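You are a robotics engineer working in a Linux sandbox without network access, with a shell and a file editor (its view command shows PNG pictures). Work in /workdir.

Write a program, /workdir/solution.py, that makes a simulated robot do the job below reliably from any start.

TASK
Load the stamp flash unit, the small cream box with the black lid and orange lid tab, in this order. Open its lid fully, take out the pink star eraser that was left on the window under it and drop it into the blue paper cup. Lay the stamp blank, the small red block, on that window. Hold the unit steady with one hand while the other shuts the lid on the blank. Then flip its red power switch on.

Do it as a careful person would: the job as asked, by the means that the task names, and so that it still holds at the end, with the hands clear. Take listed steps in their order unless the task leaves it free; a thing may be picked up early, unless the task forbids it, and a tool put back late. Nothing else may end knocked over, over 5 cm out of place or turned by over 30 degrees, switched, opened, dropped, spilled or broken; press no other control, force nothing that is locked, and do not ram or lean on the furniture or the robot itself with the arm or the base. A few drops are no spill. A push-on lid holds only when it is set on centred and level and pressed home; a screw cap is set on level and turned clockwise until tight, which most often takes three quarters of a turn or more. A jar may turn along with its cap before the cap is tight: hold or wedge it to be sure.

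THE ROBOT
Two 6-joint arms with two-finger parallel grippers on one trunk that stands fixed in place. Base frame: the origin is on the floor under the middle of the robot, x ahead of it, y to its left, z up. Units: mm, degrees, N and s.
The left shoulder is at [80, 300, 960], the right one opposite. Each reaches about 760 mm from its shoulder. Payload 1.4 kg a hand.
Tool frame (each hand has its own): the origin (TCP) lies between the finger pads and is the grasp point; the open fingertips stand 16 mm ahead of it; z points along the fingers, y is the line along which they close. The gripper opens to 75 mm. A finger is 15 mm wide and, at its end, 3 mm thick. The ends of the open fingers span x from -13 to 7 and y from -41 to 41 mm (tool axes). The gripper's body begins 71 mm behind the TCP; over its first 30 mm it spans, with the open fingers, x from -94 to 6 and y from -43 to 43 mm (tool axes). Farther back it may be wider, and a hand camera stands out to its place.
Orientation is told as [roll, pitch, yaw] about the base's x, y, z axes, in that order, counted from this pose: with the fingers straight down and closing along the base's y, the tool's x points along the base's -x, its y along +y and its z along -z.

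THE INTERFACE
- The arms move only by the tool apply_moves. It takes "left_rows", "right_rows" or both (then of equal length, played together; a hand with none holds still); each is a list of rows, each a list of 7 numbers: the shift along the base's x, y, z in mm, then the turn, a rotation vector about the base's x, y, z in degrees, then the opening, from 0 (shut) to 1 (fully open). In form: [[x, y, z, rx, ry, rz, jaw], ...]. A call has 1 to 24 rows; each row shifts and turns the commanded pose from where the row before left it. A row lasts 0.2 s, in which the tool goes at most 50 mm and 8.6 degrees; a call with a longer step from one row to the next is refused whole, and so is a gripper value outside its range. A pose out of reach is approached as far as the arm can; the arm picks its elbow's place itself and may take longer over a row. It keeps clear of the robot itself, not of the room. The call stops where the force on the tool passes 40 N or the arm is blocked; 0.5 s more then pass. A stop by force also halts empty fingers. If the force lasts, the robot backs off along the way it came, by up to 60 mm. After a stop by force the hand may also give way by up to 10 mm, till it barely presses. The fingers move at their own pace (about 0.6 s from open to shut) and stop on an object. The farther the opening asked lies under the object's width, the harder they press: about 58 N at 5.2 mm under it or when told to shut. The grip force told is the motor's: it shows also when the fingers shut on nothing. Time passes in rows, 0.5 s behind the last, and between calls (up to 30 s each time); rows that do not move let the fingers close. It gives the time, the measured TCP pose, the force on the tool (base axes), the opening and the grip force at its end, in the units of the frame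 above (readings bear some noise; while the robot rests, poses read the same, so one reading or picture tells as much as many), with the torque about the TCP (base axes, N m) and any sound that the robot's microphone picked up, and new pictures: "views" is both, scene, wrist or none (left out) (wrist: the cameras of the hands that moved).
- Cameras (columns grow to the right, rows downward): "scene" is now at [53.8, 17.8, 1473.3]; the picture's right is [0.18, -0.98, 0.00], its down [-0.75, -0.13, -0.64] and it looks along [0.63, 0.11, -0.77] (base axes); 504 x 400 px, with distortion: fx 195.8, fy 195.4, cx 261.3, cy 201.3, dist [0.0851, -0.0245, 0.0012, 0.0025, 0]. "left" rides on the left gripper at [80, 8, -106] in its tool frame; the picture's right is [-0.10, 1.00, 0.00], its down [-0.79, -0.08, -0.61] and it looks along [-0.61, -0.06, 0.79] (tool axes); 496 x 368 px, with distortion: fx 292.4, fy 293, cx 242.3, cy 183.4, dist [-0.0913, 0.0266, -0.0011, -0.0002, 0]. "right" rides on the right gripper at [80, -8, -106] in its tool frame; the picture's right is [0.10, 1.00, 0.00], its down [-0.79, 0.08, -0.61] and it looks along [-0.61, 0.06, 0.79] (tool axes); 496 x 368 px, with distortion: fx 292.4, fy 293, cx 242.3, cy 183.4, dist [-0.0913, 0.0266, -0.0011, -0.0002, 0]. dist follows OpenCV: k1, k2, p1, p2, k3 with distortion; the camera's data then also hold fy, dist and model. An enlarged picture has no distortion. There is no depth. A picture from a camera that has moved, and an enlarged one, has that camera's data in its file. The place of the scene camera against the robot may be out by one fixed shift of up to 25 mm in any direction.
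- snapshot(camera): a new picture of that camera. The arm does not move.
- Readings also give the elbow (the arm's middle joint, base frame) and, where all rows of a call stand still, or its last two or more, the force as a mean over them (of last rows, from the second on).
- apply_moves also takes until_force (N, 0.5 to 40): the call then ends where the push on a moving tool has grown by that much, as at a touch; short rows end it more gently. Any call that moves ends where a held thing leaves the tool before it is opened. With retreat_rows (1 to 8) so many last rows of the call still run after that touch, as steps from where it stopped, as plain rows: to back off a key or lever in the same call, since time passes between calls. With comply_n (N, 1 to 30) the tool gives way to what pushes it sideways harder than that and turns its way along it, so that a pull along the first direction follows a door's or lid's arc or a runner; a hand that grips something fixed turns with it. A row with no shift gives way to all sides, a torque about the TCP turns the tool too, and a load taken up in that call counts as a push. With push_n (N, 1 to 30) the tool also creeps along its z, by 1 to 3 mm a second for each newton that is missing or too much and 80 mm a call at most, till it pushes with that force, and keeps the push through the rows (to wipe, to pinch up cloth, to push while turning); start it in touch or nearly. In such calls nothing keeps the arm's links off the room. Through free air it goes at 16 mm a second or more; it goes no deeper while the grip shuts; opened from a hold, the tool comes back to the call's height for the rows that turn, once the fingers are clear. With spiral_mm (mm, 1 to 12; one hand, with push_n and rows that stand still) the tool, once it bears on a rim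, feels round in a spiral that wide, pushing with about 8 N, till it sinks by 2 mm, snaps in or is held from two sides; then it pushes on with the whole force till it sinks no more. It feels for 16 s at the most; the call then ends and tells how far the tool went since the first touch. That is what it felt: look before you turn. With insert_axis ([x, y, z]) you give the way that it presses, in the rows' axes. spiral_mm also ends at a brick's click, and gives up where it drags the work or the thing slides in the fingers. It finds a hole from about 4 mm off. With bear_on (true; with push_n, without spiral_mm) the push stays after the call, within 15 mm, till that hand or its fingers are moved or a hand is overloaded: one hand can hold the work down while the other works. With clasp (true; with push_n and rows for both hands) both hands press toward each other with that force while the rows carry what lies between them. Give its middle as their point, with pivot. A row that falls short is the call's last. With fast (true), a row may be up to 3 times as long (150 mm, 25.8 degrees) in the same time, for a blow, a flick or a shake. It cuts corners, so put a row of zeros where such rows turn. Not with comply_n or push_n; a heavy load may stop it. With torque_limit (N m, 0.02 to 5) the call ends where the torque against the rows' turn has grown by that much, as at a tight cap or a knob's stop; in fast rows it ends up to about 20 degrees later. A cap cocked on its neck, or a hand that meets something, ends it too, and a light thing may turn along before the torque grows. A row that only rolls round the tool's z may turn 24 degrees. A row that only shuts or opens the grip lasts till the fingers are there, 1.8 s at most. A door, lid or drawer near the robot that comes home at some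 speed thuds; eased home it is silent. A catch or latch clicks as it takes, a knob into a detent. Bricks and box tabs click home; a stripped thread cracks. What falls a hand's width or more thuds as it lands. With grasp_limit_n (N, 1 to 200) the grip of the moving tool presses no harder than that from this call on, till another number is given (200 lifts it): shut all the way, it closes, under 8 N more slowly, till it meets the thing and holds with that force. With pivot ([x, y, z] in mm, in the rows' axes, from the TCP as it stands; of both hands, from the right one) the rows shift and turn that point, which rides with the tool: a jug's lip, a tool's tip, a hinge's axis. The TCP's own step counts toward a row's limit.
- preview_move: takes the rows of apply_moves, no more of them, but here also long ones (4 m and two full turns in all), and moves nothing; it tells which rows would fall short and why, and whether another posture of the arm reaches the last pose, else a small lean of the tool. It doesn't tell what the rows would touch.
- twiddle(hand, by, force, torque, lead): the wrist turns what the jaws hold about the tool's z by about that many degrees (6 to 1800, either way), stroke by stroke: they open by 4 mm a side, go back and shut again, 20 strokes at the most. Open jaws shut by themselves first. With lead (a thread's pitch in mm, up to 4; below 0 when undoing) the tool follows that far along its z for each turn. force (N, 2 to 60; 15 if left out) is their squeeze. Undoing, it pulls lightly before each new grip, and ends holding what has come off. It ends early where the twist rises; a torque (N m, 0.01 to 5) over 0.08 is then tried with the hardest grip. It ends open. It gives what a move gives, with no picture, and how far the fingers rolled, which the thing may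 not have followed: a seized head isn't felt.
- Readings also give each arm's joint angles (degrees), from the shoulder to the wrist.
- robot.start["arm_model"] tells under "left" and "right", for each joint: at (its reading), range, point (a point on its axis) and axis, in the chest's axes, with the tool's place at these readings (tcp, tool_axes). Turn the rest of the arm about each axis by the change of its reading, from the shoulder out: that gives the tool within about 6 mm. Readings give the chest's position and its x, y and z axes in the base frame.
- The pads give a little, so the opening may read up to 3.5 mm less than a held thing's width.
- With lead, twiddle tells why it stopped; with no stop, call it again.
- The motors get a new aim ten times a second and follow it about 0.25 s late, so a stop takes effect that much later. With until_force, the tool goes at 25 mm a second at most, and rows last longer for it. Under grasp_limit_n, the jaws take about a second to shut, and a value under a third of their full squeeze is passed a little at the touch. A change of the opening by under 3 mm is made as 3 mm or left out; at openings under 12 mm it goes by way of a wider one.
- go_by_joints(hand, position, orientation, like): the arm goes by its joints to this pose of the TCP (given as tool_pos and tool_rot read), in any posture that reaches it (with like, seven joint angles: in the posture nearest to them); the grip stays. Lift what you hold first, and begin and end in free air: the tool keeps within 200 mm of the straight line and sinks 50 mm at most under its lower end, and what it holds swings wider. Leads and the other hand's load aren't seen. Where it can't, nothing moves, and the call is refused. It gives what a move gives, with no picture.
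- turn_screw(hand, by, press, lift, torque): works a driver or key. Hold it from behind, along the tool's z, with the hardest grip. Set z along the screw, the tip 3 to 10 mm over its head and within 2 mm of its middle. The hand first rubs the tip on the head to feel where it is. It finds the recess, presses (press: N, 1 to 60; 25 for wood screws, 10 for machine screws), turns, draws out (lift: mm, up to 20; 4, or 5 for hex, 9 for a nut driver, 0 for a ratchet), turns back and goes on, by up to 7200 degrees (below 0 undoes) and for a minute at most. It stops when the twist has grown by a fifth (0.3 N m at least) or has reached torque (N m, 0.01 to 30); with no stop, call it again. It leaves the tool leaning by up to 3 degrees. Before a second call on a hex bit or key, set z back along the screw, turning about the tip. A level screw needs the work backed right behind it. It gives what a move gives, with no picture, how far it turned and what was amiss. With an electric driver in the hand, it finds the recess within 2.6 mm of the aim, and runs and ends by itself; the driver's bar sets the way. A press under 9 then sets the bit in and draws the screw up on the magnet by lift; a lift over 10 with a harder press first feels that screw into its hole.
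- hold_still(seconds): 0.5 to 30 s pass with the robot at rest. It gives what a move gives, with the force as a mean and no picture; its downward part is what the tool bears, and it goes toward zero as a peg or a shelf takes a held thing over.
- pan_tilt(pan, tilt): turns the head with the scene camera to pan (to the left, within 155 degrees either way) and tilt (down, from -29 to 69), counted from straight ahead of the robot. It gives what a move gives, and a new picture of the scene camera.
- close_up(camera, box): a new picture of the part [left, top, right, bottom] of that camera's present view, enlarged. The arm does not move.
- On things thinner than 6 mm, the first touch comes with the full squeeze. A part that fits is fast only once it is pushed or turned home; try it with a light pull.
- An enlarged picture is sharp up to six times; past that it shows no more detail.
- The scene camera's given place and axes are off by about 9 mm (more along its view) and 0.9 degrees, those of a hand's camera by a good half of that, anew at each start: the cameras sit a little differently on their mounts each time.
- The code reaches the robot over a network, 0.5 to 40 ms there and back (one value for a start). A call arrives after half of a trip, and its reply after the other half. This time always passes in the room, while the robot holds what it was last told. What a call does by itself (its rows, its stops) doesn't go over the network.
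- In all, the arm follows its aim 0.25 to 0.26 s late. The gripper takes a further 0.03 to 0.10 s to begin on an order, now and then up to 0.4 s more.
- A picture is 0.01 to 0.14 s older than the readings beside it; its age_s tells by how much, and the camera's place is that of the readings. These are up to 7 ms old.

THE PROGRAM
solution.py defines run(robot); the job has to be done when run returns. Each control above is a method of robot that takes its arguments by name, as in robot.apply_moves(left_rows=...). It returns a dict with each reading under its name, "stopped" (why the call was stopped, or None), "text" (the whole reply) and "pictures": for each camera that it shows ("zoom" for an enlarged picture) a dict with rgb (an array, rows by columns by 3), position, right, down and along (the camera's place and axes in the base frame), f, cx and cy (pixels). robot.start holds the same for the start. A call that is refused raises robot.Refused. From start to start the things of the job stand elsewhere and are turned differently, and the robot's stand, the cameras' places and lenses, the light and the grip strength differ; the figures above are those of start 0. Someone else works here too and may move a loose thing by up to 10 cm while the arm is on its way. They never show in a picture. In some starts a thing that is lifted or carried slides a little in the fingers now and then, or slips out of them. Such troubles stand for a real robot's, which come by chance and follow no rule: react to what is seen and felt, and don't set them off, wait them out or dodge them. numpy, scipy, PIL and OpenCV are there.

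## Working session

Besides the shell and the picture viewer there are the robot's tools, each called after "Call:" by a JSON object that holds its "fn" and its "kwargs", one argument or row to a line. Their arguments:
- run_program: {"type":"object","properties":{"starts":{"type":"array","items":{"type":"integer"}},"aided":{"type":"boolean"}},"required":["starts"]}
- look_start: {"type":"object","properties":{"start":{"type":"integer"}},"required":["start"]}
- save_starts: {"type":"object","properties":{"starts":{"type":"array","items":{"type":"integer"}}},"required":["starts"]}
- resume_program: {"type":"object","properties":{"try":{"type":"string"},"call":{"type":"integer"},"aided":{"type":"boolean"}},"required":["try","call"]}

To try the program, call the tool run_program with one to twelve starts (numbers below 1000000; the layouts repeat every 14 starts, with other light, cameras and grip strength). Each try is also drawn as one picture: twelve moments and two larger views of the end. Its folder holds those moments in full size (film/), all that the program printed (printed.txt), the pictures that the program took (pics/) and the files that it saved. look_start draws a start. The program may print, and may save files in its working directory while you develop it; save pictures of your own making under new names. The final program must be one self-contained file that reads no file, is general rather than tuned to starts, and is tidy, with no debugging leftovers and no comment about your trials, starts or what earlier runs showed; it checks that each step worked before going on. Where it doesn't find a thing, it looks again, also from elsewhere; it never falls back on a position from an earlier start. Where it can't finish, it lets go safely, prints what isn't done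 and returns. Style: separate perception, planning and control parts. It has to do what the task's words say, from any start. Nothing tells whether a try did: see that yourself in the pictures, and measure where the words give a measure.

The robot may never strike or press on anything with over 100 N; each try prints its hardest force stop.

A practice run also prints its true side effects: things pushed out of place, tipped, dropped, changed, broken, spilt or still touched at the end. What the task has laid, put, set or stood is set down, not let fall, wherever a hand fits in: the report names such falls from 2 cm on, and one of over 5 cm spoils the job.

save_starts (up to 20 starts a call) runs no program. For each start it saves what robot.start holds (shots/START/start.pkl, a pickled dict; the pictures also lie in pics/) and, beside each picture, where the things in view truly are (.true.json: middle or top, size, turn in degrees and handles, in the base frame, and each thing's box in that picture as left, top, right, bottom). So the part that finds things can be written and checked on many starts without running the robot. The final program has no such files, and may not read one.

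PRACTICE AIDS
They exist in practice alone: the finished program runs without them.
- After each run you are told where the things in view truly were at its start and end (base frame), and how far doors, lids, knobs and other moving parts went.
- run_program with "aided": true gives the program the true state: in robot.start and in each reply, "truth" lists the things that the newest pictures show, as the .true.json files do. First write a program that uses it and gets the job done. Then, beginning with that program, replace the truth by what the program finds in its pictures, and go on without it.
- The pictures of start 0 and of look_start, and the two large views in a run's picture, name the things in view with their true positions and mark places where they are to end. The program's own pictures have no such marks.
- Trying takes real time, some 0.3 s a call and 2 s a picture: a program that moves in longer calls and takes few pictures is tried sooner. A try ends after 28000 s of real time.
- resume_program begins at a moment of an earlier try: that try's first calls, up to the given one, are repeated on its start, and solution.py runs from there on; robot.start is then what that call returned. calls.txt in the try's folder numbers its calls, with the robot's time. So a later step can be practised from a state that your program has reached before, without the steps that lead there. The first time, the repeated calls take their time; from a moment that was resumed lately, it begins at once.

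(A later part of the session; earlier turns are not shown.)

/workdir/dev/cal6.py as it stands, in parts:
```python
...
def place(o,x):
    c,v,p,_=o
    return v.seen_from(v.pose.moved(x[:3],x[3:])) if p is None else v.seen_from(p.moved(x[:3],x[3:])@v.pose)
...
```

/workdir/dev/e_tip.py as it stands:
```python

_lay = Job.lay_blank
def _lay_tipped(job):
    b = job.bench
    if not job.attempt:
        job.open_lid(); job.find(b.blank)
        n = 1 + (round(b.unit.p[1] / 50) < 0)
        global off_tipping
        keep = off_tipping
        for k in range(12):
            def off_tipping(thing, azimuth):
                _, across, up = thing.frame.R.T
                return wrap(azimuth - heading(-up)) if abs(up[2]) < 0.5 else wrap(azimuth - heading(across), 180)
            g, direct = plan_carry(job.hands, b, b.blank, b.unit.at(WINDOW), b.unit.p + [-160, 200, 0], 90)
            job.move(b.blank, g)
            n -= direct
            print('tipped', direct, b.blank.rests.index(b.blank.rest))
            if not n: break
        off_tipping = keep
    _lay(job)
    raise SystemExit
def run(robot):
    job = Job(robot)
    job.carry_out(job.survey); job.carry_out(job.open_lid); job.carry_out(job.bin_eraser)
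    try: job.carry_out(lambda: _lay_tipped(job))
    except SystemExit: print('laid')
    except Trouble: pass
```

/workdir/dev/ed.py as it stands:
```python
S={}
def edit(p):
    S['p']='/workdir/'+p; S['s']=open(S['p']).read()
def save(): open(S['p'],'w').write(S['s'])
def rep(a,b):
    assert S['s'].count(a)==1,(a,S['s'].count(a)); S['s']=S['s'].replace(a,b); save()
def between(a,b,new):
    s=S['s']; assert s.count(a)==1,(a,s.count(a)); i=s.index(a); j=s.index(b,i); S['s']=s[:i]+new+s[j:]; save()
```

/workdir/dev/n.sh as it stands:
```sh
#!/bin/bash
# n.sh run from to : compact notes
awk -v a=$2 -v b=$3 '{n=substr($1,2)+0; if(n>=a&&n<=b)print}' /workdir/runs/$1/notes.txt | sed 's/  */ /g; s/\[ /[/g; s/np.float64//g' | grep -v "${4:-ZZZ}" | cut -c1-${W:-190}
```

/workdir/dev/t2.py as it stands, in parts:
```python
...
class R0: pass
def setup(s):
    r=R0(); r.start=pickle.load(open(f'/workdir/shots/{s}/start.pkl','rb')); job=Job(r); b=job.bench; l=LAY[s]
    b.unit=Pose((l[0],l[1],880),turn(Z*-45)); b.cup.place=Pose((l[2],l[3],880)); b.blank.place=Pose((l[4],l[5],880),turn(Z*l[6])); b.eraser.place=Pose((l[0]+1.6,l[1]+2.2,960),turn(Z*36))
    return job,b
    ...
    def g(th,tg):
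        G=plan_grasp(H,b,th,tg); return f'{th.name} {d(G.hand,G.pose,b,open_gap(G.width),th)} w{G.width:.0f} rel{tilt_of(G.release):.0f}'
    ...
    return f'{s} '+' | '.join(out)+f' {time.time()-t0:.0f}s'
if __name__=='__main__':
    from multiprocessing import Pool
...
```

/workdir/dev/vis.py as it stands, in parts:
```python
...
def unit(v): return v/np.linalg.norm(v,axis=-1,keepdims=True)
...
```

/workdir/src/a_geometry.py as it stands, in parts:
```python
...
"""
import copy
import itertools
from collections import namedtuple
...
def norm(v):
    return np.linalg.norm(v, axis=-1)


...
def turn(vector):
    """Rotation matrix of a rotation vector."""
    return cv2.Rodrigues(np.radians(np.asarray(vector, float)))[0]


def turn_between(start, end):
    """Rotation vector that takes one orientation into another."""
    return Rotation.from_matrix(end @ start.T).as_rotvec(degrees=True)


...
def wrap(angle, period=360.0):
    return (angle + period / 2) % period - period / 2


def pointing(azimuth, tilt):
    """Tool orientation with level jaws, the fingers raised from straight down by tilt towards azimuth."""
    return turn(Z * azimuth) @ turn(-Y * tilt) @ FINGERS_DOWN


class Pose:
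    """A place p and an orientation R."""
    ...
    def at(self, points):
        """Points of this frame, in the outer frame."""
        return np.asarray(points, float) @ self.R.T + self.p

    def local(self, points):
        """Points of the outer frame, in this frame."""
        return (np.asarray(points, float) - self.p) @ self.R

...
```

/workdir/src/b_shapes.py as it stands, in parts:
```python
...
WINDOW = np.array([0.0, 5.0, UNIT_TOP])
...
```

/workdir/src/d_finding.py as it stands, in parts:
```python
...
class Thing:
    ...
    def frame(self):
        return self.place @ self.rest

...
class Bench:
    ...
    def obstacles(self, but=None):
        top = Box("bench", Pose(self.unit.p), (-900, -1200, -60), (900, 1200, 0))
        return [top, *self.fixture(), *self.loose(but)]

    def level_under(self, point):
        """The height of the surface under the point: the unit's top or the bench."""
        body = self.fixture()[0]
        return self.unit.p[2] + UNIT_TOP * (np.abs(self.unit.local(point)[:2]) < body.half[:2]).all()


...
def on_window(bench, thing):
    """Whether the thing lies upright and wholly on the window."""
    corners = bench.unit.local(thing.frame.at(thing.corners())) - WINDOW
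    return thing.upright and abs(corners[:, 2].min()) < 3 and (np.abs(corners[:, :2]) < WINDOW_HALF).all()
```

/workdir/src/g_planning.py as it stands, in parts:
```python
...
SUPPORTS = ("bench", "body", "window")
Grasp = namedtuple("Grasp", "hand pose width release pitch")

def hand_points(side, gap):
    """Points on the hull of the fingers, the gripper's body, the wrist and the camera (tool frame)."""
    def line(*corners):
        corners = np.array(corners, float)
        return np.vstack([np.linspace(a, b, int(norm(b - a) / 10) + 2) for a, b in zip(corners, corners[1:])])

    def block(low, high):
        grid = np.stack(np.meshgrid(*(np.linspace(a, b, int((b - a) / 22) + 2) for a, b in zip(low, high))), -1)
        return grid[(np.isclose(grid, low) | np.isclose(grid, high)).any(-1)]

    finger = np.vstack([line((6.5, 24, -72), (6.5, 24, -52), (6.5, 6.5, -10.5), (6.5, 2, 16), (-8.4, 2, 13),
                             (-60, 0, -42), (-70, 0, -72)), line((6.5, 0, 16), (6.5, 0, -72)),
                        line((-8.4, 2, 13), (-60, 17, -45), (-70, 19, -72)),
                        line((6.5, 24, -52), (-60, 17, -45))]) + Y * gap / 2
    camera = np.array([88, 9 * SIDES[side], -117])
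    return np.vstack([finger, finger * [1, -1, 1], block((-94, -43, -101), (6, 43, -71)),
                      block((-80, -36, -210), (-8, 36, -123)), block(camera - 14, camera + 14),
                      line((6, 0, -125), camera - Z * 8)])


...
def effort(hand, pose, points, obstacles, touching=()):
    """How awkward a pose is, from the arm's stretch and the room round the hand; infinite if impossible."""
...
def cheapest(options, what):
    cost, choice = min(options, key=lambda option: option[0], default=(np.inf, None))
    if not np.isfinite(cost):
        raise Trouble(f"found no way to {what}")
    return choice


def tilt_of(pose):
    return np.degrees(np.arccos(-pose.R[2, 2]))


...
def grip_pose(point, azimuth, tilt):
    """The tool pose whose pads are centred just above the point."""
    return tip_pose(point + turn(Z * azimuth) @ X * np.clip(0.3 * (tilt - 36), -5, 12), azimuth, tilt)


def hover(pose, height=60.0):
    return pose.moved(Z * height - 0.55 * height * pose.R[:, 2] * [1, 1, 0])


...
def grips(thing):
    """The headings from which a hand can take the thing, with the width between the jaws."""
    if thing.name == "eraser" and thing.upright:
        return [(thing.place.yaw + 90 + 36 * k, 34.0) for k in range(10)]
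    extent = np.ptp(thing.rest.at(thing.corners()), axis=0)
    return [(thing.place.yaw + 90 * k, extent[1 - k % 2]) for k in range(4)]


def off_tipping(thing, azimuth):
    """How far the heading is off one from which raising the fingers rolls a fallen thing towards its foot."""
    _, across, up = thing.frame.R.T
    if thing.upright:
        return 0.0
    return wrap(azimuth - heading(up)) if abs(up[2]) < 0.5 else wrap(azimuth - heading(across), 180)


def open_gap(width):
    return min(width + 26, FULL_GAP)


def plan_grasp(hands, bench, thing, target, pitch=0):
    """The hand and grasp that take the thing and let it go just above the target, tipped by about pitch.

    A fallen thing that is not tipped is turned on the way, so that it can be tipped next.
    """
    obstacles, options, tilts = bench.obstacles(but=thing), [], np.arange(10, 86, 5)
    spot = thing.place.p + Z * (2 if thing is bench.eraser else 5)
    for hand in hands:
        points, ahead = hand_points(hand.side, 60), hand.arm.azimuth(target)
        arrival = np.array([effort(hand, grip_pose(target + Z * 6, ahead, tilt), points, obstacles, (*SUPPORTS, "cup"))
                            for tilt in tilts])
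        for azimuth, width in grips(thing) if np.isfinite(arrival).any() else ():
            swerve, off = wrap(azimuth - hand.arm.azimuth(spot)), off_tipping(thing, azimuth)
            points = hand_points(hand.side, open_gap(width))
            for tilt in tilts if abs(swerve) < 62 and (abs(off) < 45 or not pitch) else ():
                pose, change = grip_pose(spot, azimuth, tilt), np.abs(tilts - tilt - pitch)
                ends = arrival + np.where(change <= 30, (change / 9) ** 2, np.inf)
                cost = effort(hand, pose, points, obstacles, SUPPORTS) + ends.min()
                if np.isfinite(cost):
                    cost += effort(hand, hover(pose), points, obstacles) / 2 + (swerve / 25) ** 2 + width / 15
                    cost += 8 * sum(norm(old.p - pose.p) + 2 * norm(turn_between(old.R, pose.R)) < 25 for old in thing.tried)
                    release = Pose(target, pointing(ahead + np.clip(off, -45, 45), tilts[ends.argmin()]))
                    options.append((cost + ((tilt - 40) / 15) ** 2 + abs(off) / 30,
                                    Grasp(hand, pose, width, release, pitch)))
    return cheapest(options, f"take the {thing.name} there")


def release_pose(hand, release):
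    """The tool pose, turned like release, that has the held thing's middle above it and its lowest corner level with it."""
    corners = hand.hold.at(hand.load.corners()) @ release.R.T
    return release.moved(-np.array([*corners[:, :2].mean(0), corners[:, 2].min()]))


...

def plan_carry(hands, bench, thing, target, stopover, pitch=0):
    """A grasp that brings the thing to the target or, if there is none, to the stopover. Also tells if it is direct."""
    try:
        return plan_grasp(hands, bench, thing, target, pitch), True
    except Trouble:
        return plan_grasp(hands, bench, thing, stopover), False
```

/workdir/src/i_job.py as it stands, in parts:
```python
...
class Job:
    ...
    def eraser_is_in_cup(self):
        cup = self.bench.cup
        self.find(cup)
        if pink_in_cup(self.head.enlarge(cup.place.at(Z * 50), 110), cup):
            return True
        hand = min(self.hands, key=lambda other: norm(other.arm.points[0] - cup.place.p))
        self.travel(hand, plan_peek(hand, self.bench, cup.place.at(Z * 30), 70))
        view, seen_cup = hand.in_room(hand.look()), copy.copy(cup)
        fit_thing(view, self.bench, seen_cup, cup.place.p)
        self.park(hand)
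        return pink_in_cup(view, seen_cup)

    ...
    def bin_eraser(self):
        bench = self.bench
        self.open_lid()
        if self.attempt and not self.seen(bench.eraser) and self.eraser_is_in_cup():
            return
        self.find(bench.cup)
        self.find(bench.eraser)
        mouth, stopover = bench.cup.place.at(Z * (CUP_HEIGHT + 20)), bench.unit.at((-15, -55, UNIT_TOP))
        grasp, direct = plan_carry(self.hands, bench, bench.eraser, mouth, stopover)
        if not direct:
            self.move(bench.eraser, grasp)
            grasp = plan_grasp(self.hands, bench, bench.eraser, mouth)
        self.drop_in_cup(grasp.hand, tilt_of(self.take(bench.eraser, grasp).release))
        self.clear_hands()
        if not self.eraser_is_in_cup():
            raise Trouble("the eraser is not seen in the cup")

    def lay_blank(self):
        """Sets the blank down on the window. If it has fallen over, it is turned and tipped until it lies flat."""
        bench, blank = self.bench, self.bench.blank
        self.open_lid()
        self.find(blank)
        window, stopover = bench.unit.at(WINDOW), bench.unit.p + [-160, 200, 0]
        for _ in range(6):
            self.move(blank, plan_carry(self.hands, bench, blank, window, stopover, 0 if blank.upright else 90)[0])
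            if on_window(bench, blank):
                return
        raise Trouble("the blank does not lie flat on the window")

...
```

Call:
{"fn": "run_program", "kwargs": {
  "starts": [9,1],
  "aided": true
}}

```text
start 9: the program ran to its end; ended at 296 s after 186 calls; force stops 0; side effects: none; picture: runs/015_start9/film.png
truly, at the start (base frame, mm): flash unit lid middle [633.0, 63.0, 991.0], turned to -0.0 degrees (shut 0.0, open 100.0); treat cup middle [502.0, -200.0, 915.0], turned 37.0 degrees; stamp blank middle [435.0, 272.0, 891.0], turned 107.0 degrees; stamp flash unit middle [620.0, 50.0, 931.0], turned -45.0 degrees; stamp flash unit power switch middle [497.0, 26.0, 916.0], turned to -0.0 degrees (shut 0.0, open 48.0); bunting flag middle [475.0, -320.0, 880.0], its own corners [[410.0, -265.0, 880.0], [410.0, -375.0, 880.0], [540.0, -375.0, 880.0], [540.0, -265.0, 880.0]], 100% lying open; sign pouch middle [474.0, 494.0, 882.0], turned -93.0 degrees; sign pouch middle [470.0, 500.0, 881.0], turned -91.0 degrees; heat bench ribbon spool drawer middle [581.0, -248.0, 759.0], slid to 0.0 (shut 0.0, open 315.0); mini notebook drawer middle [581.0, 418.0, 759.0], slid to 0.0 (shut 0.0, open 315.0); bar tack machine power switch middle [587.0, -470.0, 984.0], turned to -0.0 degrees (shut 0.0, open 48.0); laminator power switch middle [580.0, 525.0, 934.0], turned to -0.0 degrees (shut 0.0, open 48.0); presser foot middle [660.0, -226.0, 995.0], slid to 30.0 (shut 0.0, open 30.0); stamp flash unit flash button middle [624.0, -45.0, 964.0], slid to -0.0 (shut 0.0, open 3.0); thread reel middle [650.0, -390.0, 1154.0], turned -90.0 degrees
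truly, at the end (base frame, mm): flash unit lid middle [689.0, 119.0, 1055.0], turned to 100.0 degrees (shut 0.0, open 100.0); treat cup middle [502.0, -200.0, 915.0], turned 37.0 degrees; stamp blank middle [623.0, 56.0, 971.0], turned -119.0 degrees; flash window top [622.0, 52.0, 960.0], turned -45.0 degrees; stamp flash unit middle [620.0, 50.0, 931.0], turned -45.0 degrees; stamp flash unit power switch middle [498.0, 26.0, 916.0], turned to -0.0 degrees (shut 0.0, open 48.0); bunting flag middle [475.0, -320.0, 880.0], its own corners [[410.0, -265.0, 880.0], [410.0, -375.0, 880.0], [540.0, -375.0, 880.0], [540.0, -265.0, 880.0]], 100% lying open; sign pouch middle [474.0, 494.0, 882.0], turned -93.0 degrees; sign pouch middle [470.0, 500.0, 881.0], turned -91.0 degrees; bar tack machine power switch middle [587.0, -470.0, 984.0], turned to -0.0 degrees (shut 0.0, open 48.0); bar tack machine sew button middle [582.0, -390.0, 934.0], slid to -0.0 (shut 0.0, open 3.0); laminator power switch middle [580.0, 525.0, 934.0], turned to -0.0 degrees (shut 0.0, open 48.0); thread reel middle [650.0, -390.0, 1154.0], turned -90.0 degrees; tacker handwheel middle [650.0, -523.0, 1085.0], turned to 0.0 degrees (shut 0.0, open 360.0); tacker needle bar middle [650.0, -255.0, 1026.0], slid to -0.0 (shut 0.0, open 40.0); presser foot middle [660.0, -226.0, 995.0], slid to 30.0 (shut 0.0, open 30.0)
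truly, parts that move: flash unit lid turns from 0 (shut) to 100 (open) degrees: -0 at the start, -0 to 100 on the way, 100 at the end; stamp flash unit power switch turns from 0 (shut) to 48 (open) degrees: -0 at the start, -0 to -0 on the way, -0 at the end; heat bench ribbon spool drawer slides from 0 (shut) to 315 (open) mm: 0 at the start, 0 to 0 on the way, 0 at the end; mini notebook drawer slides from 0 (shut) to 315 (open) mm: 0 at the start, 0 to 0 on the way, 0 at the end; bar tack machine power switch turns from 0 (shut) to 48 (open) degrees: -0 at the start, -0 to -0 on the way, -0 at the end; laminator power switch turns from 0 (shut) to 48 (open) degrees: -0 at the start, -0 to -0 on the way, -0 at the end; presser foot slides from 0 (shut) to 30 (open) mm: 30 at the start, 30 to 30 on the way, 30 at the end; stamp flash unit flash button slides from 0 (shut) to 3 (open) mm: -0 at the start, -0 to -0 on the way, -0 at the end
tipped True 3
laid

start 1: the program ran to its end; ended at 671 s after 414 calls; force stops 0; side effects: none; picture: runs/015_start1/film.png
truly, at the start (base frame, mm): flash unit lid middle [683.0, -87.0, 991.0], turned to -0.0 degrees (shut 0.0, open 100.0); treat cup middle [570.0, -331.0, 915.0], turned 92.0 degrees; stamp blank middle [581.0, 103.0, 891.0], turned 90.0 degrees; stamp flash unit middle [670.0, -100.0, 931.0], turned -45.0 degrees; stamp flash unit power switch middle [547.0, -124.0, 916.0], turned to -0.0 degrees (shut 0.0, open 48.0); sign pouch middle [520.0, 350.0, 881.0], turned -91.0 degrees; sign pouch middle [524.0, 344.0, 882.0], turned -93.0 degrees; bunting flag middle [525.0, -470.0, 880.0], its own corners [[460.0, -415.0, 880.0], [460.0, -525.0, 880.0], [590.0, -525.0, 880.0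], [590.0, -415.0, 880.0]], 100% lying open; mini notebook drawer middle [631.0, 268.0, 759.0], slid to 0.0 (shut 0.0, open 315.0); heat bench ribbon spool drawer middle [631.0, -398.0, 759.0], slid to 0.0 (shut 0.0, open 315.0); stamp flash unit flash button middle [674.0, -195.0, 964.0], slid to -0.0 (shut 0.0, open 3.0); presser foot middle [710.0, -376.0, 995.0], slid to 30.0 (shut 0.0, open 30.0); laminator middle [760.0, 340.0, 960.0], turned -90.0 degrees; bar tack machine power switch middle [637.0, -620.0, 984.0], turned to -0.0 degrees (shut 0.0, open 48.0)
truly, at the end (base frame, mm): flash unit lid middle [739.0, -31.0, 1055.0], turned to 100.0 degrees (shut 0.0, open 100.0); treat cup middle [570.0, -331.0, 915.0], turned 92.0 degrees; stamp blank middle [509.0, 99.0, 891.0], turned 131.0 degrees; flash window top [672.0, -98.0, 960.0], turned -45.0 degrees; stamp flash unit middle [670.0, -100.0, 931.0], turned -45.0 degrees; stamp flash unit power switch middle [547.0, -124.0, 916.0], turned to -0.0 degrees (shut 0.0, open 48.0); sign pouch middle [520.0, 350.0, 881.0], turned -91.0 degrees; bunting flag middle [525.0, -470.0, 880.0], its own corners [[460.0, -415.0, 880.0], [460.0, -525.0, 880.0], [590.0, -525.0, 880.0], [590.0, -415.0, 880.0]], 100% lying open; sign pouch middle [524.0, 344.0, 882.0], turned -93.0 degrees; laminator power switch middle [630.0, 375.0, 934.0], turned to -0.0 degrees (shut 0.0, open 48.0); tacker needle bar middle [700.0, -405.0, 1026.0], slid to -0.0 (shut 0.0, open 40.0); bar tack machine sew button middle [632.0, -540.0, 934.0], slid to -0.0 (shut 0.0, open 3.0); presser foot middle [710.0, -376.0, 995.0], slid to 30.0 (shut 0.0, open 30.0); bar tack machine power switch middle [637.0, -620.0, 984.0], turned to -0.0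 degrees (shut 0.0, open 48.0); thread reel middle [700.0, -540.0, 1154.0], turned -90.0 degrees; stamp flash unit flash button middle [674.0, -195.0, 964.0], slid to -0.0 (shut 0.0, open 3.0)
truly, parts that move: flash unit lid turns from 0 (shut) to 100 (open) degrees: -0 at the start, -0 to 100 on the way, 100 at the end; stamp flash unit power switch turns from 0 (shut) to 48 (open) degrees: -0 at the start, -0 to -0 on the way, -0 at the end; mini notebook drawer slides from 0 (shut) to 315 (open) mm: 0 at the start, 0 to 0 on the way, 0 at the end; heat bench ribbon spool drawer slides from 0 (shut) to 315 (open) mm: 0 at the start, 0 to 0 on the way, 0 at the end; stamp flash unit flash button slides from 0 (shut) to 3 (open) mm: -0 at the start, -0 to -0 on the way, -0 at the end; presser foot slides from 0 (shut) to 30 (open) mm: 30 at the start, 30 to 30 on the way, 30 at the end; bar tack machine power switch turns from 0 (shut) to 48 (open) degrees: -0 at the start, -0 to -0 on the way, -0 at the end; laminator power switch turns from 0 (shut) to 48 (open) degrees: -0 at the start, -0 to -0 on the way, -0 at the end
tipped False 0
tipped True 3
tipped False 3
<lambda>: the blank is no longer where it was
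<lambda>: the right hand cannot reach [494.  88. 937.]
<lambda>: the blank is no longer where it was
<lambda>: the blank is no longer where it was
<lambda>: the blank does not lie flat on the window
```

```bash
cd /workdir/dev; W=175 ./n.sh 015_start1 84 420 "travel\|gap\|fit_unit\|==\|settle\|fix .* OK\|hold" | uniq -f1 | head -90
```

```text
[86] thing blank True [579.5 89.5 881. ] u [-205.7 80.6 0. ] 90 0
[86] grasp left tilt 40.00 w 53.00 rel 40.00 pitch 0 to [-254.5 29.1 0. ] az 0.18 -25.35
[111] thing blank True [500.9 92.6 881. ] u [-263.6 27.5 0. ] 65 0
[111] PRINT tipped False 0
[111] grasp left tilt 15.00 w 53.00 rel 80.00 pitch 90 to [-0. 5. 80.] az -25.25 -33.75
[113] grasp left tilt 20.00 w 53.00 rel 80.00 pitch 90 to [-0. 5. 80.] az -25.25 -33.75
[134] thing blank True [660.4 -101.4 961. ] u [-13.7 2.2 80. ] 56 3
[134] PRINT tipped True 3
[134] grasp right tilt 65.00 w 22.80 rel 45.00 pitch 0 to [-254.5 29.1 0. ] az 56.26 85.81
[150] fix right FAIL [-250.4 22.8 50.4] d [0. 0. 0.] [0. 0. 0.] x [0. 0. 0. 0.] share 0.00 
[158] thing blank True [512. 90.7 881. ] u [-254.4 33.9 0. ] 85 3
[158] PRINT tipped False 3
[158] grasp left tilt 20.00 w 53.00 rel 80.00 pitch 90 to [-0. 5. 80.] az -4.68 -33.75
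[163] fix left FAIL [-266.6 24.8 79.2] d [0. 0. 0.] [0. 0. 0.] x [0. 0. 0. 0.] share 0.38 bla0/36 bla0/15 bod28/46 but19/23 lid0/0 pla0/4 win0/0
[163] PRINT <lambda>: the blank is no longer where it was
[168] thing blank True [555.7 125.7 881. ] u [-248.1 89.5 0. ] 85 3
[168] grasp left tilt 25.00 w 53.00 rel 85.00 pitch 90 to [0. 5. 80.] az -5.22 -33.74
[195] thing blank True [668.3 -108.5 961. ] u [-3.1 2.7 80. ] 58 1
[195] grasp right tilt 65.00 w 30.60 rel 45.00 pitch 0 to [-254.5 29.1 0. ] az 57.81 -4.19
[213] PRINT <lambda>: the right hand cannot reach [494. 88. 937.]
[227] thing blank True [674. -107.8 961. ] u [0.5 7.2 80. ] 59 1
[227] grasp right tilt 70.00 w 30.60 rel 45.00 pitch 0 to [-254.5 29.2 0. ] az 59.30 -4.19
[236] fix right FAIL [3. -9.1 124.4] d [0. 0. 0.] [0. 0. 0.] x [-0.1 0. -0.1 0.2] share 0.67 bla4/9 bla0/14 bod37/60 but7/12 lid62/84 tab6/11 win64/79
[236] PRINT <lambda>: the blank is no longer where it was
[241] thing blank True [674.1 -107.9 961. ] u [0.5 7.3 80. ] 59 1
[241] grasp right tilt 70.00 w 30.60 rel 45.00 pitch 0 to [-254.5 29.1 0. ] az 59.34 -4.19
[248] fix right FAIL [3.6 -8.5 125.2] d [0. 0. 0.] [0. 0. 0.] x [-0.2 0.2 -0.1 -0.2] share 0.71 bla4/9 bla5/16 bod34/58 but9/15 lid72/84 tab9/13 win61/79
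[248] PRINT <lambda>: the blank is no longer where it was
[253] thing blank True [674. -107.8 961. ] u [0.5 7.3 80. ] 59 1
[253] grasp right tilt 75.00 w 53.00 rel 45.00 pitch 0 to [-254.5 29.1 0. ] az -30.64 40.81
[278] thing blank True [504.4 86.6 881. ] u [-256.9 25.7 0. ] 128 1
[278] grasp right tilt 40.00 w 53.00 rel 40.00 pitch 0 to [-254.5 29.1 0. ] az 38.43 40.81
[304] thing blank True [510.8 89.1 881. ] u [-254.1 32. 0. ] 130 1
[304] grasp right tilt 40.00 w 53.00 rel 40.00 pitch 0 to [-254.5 29.1 0. ] az 40.22 40.81
[330] thing blank True [510.2 86.9 881. ] u [-253. 29.9 0. ] 131 1
[330] grasp right tilt 40.00 w 53.00 rel 40.00 pitch 0 to [-254.5 29.1 0. ] az 41.20 40.81
[360] thing blank True [510.7 87.4 881. ] u [-253. 30.7 0. ] 131 1
[360] grasp right tilt 40.00 w 53.00 rel 40.00 pitch 0 to [-254.5 29.1 0. ] az 41.22 40.81
[387] thing blank True [509.6 84.8 881. ] u [-251.9 28. 0. ] 131 1
[387] grasp right tilt 40.00 w 53.00 rel 40.00 pitch 0 to [-254.5 29.1 0. ] az 41.29 40.81
[414] thing blank True [507.9 85.8 881. ] u [-253.8 27.6 0. ] 131 1
[414] PRINT <lambda>: the blank does not lie flat on the window
```

```bash
cd /workdir/dev; cat > /tmp/e.py <<'EOF'
from ed import *
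edit('src/g_planning.py')
between('    obstacles, options, tilts = bench.obstacles(but=thing), [], np.arange(10','def release_pose','''    obstacles, options, tilts = bench.obstacles(but=thing), [], np.arange(10, 86, 5)
    spot = thing.place.p + Z * (2 if thing is bench.eraser else 5)

    @functools.cache
    def arrival(hand, swerve):
        poses = (grip_pose(target + Z * 6, hand.arm.azimuth(target) + swerve, tilt) for tilt in tilts)
        return np.array([effort(hand, pose, hand_points(hand.side, 60), obstacles, (*SUPPORTS, "cup")) for pose in poses])

    for hand, (azimuth, width) in itertools.product(hands, grips(thing)):
        swerve, off = wrap(azimuth - hand.arm.azimuth(spot)), off_tipping(thing, azimuth)
        if abs(swerve) > 62 or (pitch and abs(off) > 45) or np.isinf(arrival(hand, 0)).all():
            continue
        points = hand_points(hand.side, open_gap(width))
        for turned, tilt in itertools.product({0, round(np.clip(off, -45, 45))}, tilts):
            pose, change = grip_pose(spot, azimuth, tilt), np.abs(tilts - tilt - pitch)
            ends = arrival(hand, turned) + np.where(change <= 30, (change / 9) ** 2, np.inf)
            cost = effort(hand, pose, points, obstacles, SUPPORTS) + ends.min()
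            if np.isfinite(cost):
                cost += effort(hand, hover(pose), points, obstacles) / 2
                cost += (swerve / 25) ** 2 + ((tilt - 40) / 15) ** 2 + width / 15 + abs(off - turned) / 6
                cost += 8 * sum(norm(old.p - pose.p) + 2 * norm(turn_between(old.R, pose.R)) < 25 for old in thing.tried)
                release = Pose(target, pointing(hand.arm.azimuth(target) + turned, tilts[ends.argmin()]))
                options.append((cost, Grasp(hand, pose, width, release, pitch)))
    return cheapest(options, f"take the {thing.name} there")


''')
S['s']=S['s'][:S['s'].index('def plan_carry')]+'''def plan_carry(hands, bench, thing, target, stopover, pitch=0):
    """A grasp that brings the thing to the target or else to the stopover, if possible with the hand nearest that."""
    for choice in ((hands, bench, thing, target, pitch), ([nearest_hand(hands, stopover)], bench, thing, stopover)):
        with contextlib.suppress(Trouble):
            return plan_grasp(*choice)
    return plan_grasp(hands, bench, thing, stopover)
'''; save()
rep('''def tilt_of(pose):''','''def nearest_hand(hands, point):
    return min(hands, key=lambda hand: norm(hand.arm.points[0] - point))


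def tilt_of(pose):''')
rep('''def hand_points(side, gap):''','''@functools.cache
def hand_points(side, gap):''')
edit('src/a_geometry.py')
rep('import copy\nimport itertools','import contextlib\nimport copy\nimport functools\nimport itertools')
edit('src/i_job.py')
rep('''        grasp, direct = plan_carry(self.hands, bench, bench.eraser, mouth, stopover)
        if not direct:''','''        grasp = plan_carry(self.hands, bench, bench.eraser, mouth, stopover)
        if np.allclose(grasp.release.p, stopover):''')
rep('0 if blank.upright else 90)[0])','0 if blank.upright else 90))')
rep('hand = min(self.hands, key=lambda other: norm(other.arm.points[0] - cup.place.p))','hand = nearest_hand(self.hands, cup.place.p)')
edit('dev/e_tip.py')
rep("g, direct = plan_carry(job.hands, b, b.blank, b.unit.at(WINDOW), b.unit.p + [-160, 200, 0], 90)","g = plan_carry(job.hands, b, b.blank, b.unit.at(WINDOW), b.unit.p + [-160, 200, 0], 90); direct = g.pitch > 0")
EOF
PYTHONPATH=. python3 /tmp/e.py; cat > t9.py <<'EOF'
from t2 import *
# planning-only simulation of righting, from random rests and yaws
def settle_rest(b,R):
    th=b.blank; k=max(range(6),key=lambda k:(R@th.rests[k].R.T)[2,2]); M=R@th.rests[k].R.T
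    return th.rests[k],np.degrees(np.arctan2(M[1,0]-M[0,1],M[0,0]+M[1,1]))
def one(a):
    s,seed=a; rng=np.random.default_rng(seed); job,b=setup(s); b.lid=100; b.eraser.place=None; th=b.blank
    k=rng.choice([0,1,2,3,2,3,4,5]); th.rest=th.rests[k]; f=rng.random()
    while True:
        p=th.place.p*(1-f)+b.unit.p*f+np.r_[rng.normal(0,25,2),0]; u=np.abs(b.unit.local(p)[:2])
        if (u<[75,65]).all() or (u>[130,120]).any(): break
        f=rng.random()
    p[2]=b.level_under(p); th.place=Pose(p,turn(Z*rng.uniform(0,360))); out=[f'{s} rest{k} u{b.unit.local(p).round()}']
    for n in range(7):
        try: g=plan_carry(job.hands,b,th,b.unit.at(WINDOW),b.unit.p+[-160,200,0],0 if th.upright else 90)
        except Trouble as e: return ' '.join(out)+' FAIL'
        th.rest,yaw=settle_rest(b,g.release.R@g.pose.R.T@th.frame.R); th.place=Pose(g.release.p,turn(Z*yaw)); out.append(f'{g.hand.side[0]}{"W" if g.release.p[2]>900 else "s"}{th.rests.index(th.rest)}')
        if on_window(b,th): return ' '.join(out)
    return ' '.join(out)+' LOOP'
if __name__=='__main__':
    from multiprocessing import Pool
    R=Pool(2).map(one,[(s%14,s) for s in range(112)]); print(*[r for r in R if 'FAIL' in r or 'LOOP' in r],sep='\n'); print(np.bincount([len(r.split(']')[1].split()) for r in R]))
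EOF
time python3 t9.py
```

```text
11 rest1 u[-66.  44.  80.] FAIL
0 rest1 u[ -82. -135.    0.] FAIL
6 rest0 u[ 9. 58. 80.] FAIL
3 rest5 u[-9. 47. 80.] FAIL
3 rest4 u[-2. 48. 80.] FAIL
7 rest0 u[-7. 55. 80.] FAIL
3 rest2 u[-64.  54.  80.] FAIL
11 rest3 u[19. 45. 80.] FAIL
1 rest5 u[-42.  53.  80.] FAIL
3 rest2 u[-135.   76.    0.] FAIL
7 rest2 u[35. 35. 80.] FAIL
[ 0 34 51 20  7]
real	0m30.932s
user	0m59.184s
sys	0m0.211s
```

```bash
cd /workdir; ls; ls dev src; wc -l src/*.py; cat dev/build.sh
```

```text
dev
pics
runs
shots
solution.py
src
start0
dev:
an1.py
an2.py
an3.py
an4.py
base.py
build.sh
cal1.py
cal2.py
cal3.py
cal4.py
cal5.py
cal6.py
cal7.py
e1.py
e2.py
e3.py
e4.py
e5.py
e_look.py
e_tip.py
ed.py
kin.py
lib.py
lid.sh
mont.py
n.sh
rec.py
s.sh
t1.py
t2.py
t5.py
t6.py
t7.py
t8.py
t9.py
vis.py

src:
a_geometry.py
b_shapes.py
c_fitting.py
d_finding.py
f_arm.py
g_planning.py
h_control.py
i_job.py
   93 src/a_geometry.py
  191 src/b_shapes.py
  185 src/c_fitting.py
  165 src/d_finding.py
   66 src/f_arm.py
  269 src/g_planning.py
  284 src/h_control.py
  377 src/i_job.py
 1630 total
#!/bin/bash
cd /workdir
if [ "$1" = final ]; then cat src/[a-z]_*.py > solution.py; else cat src/[a-z]_*.py $1 dev/rec.py > solution.py; fi
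python3 -c "import ast;ast.parse(open('/workdir/solution.py').read())" && wc -l solution.py
```

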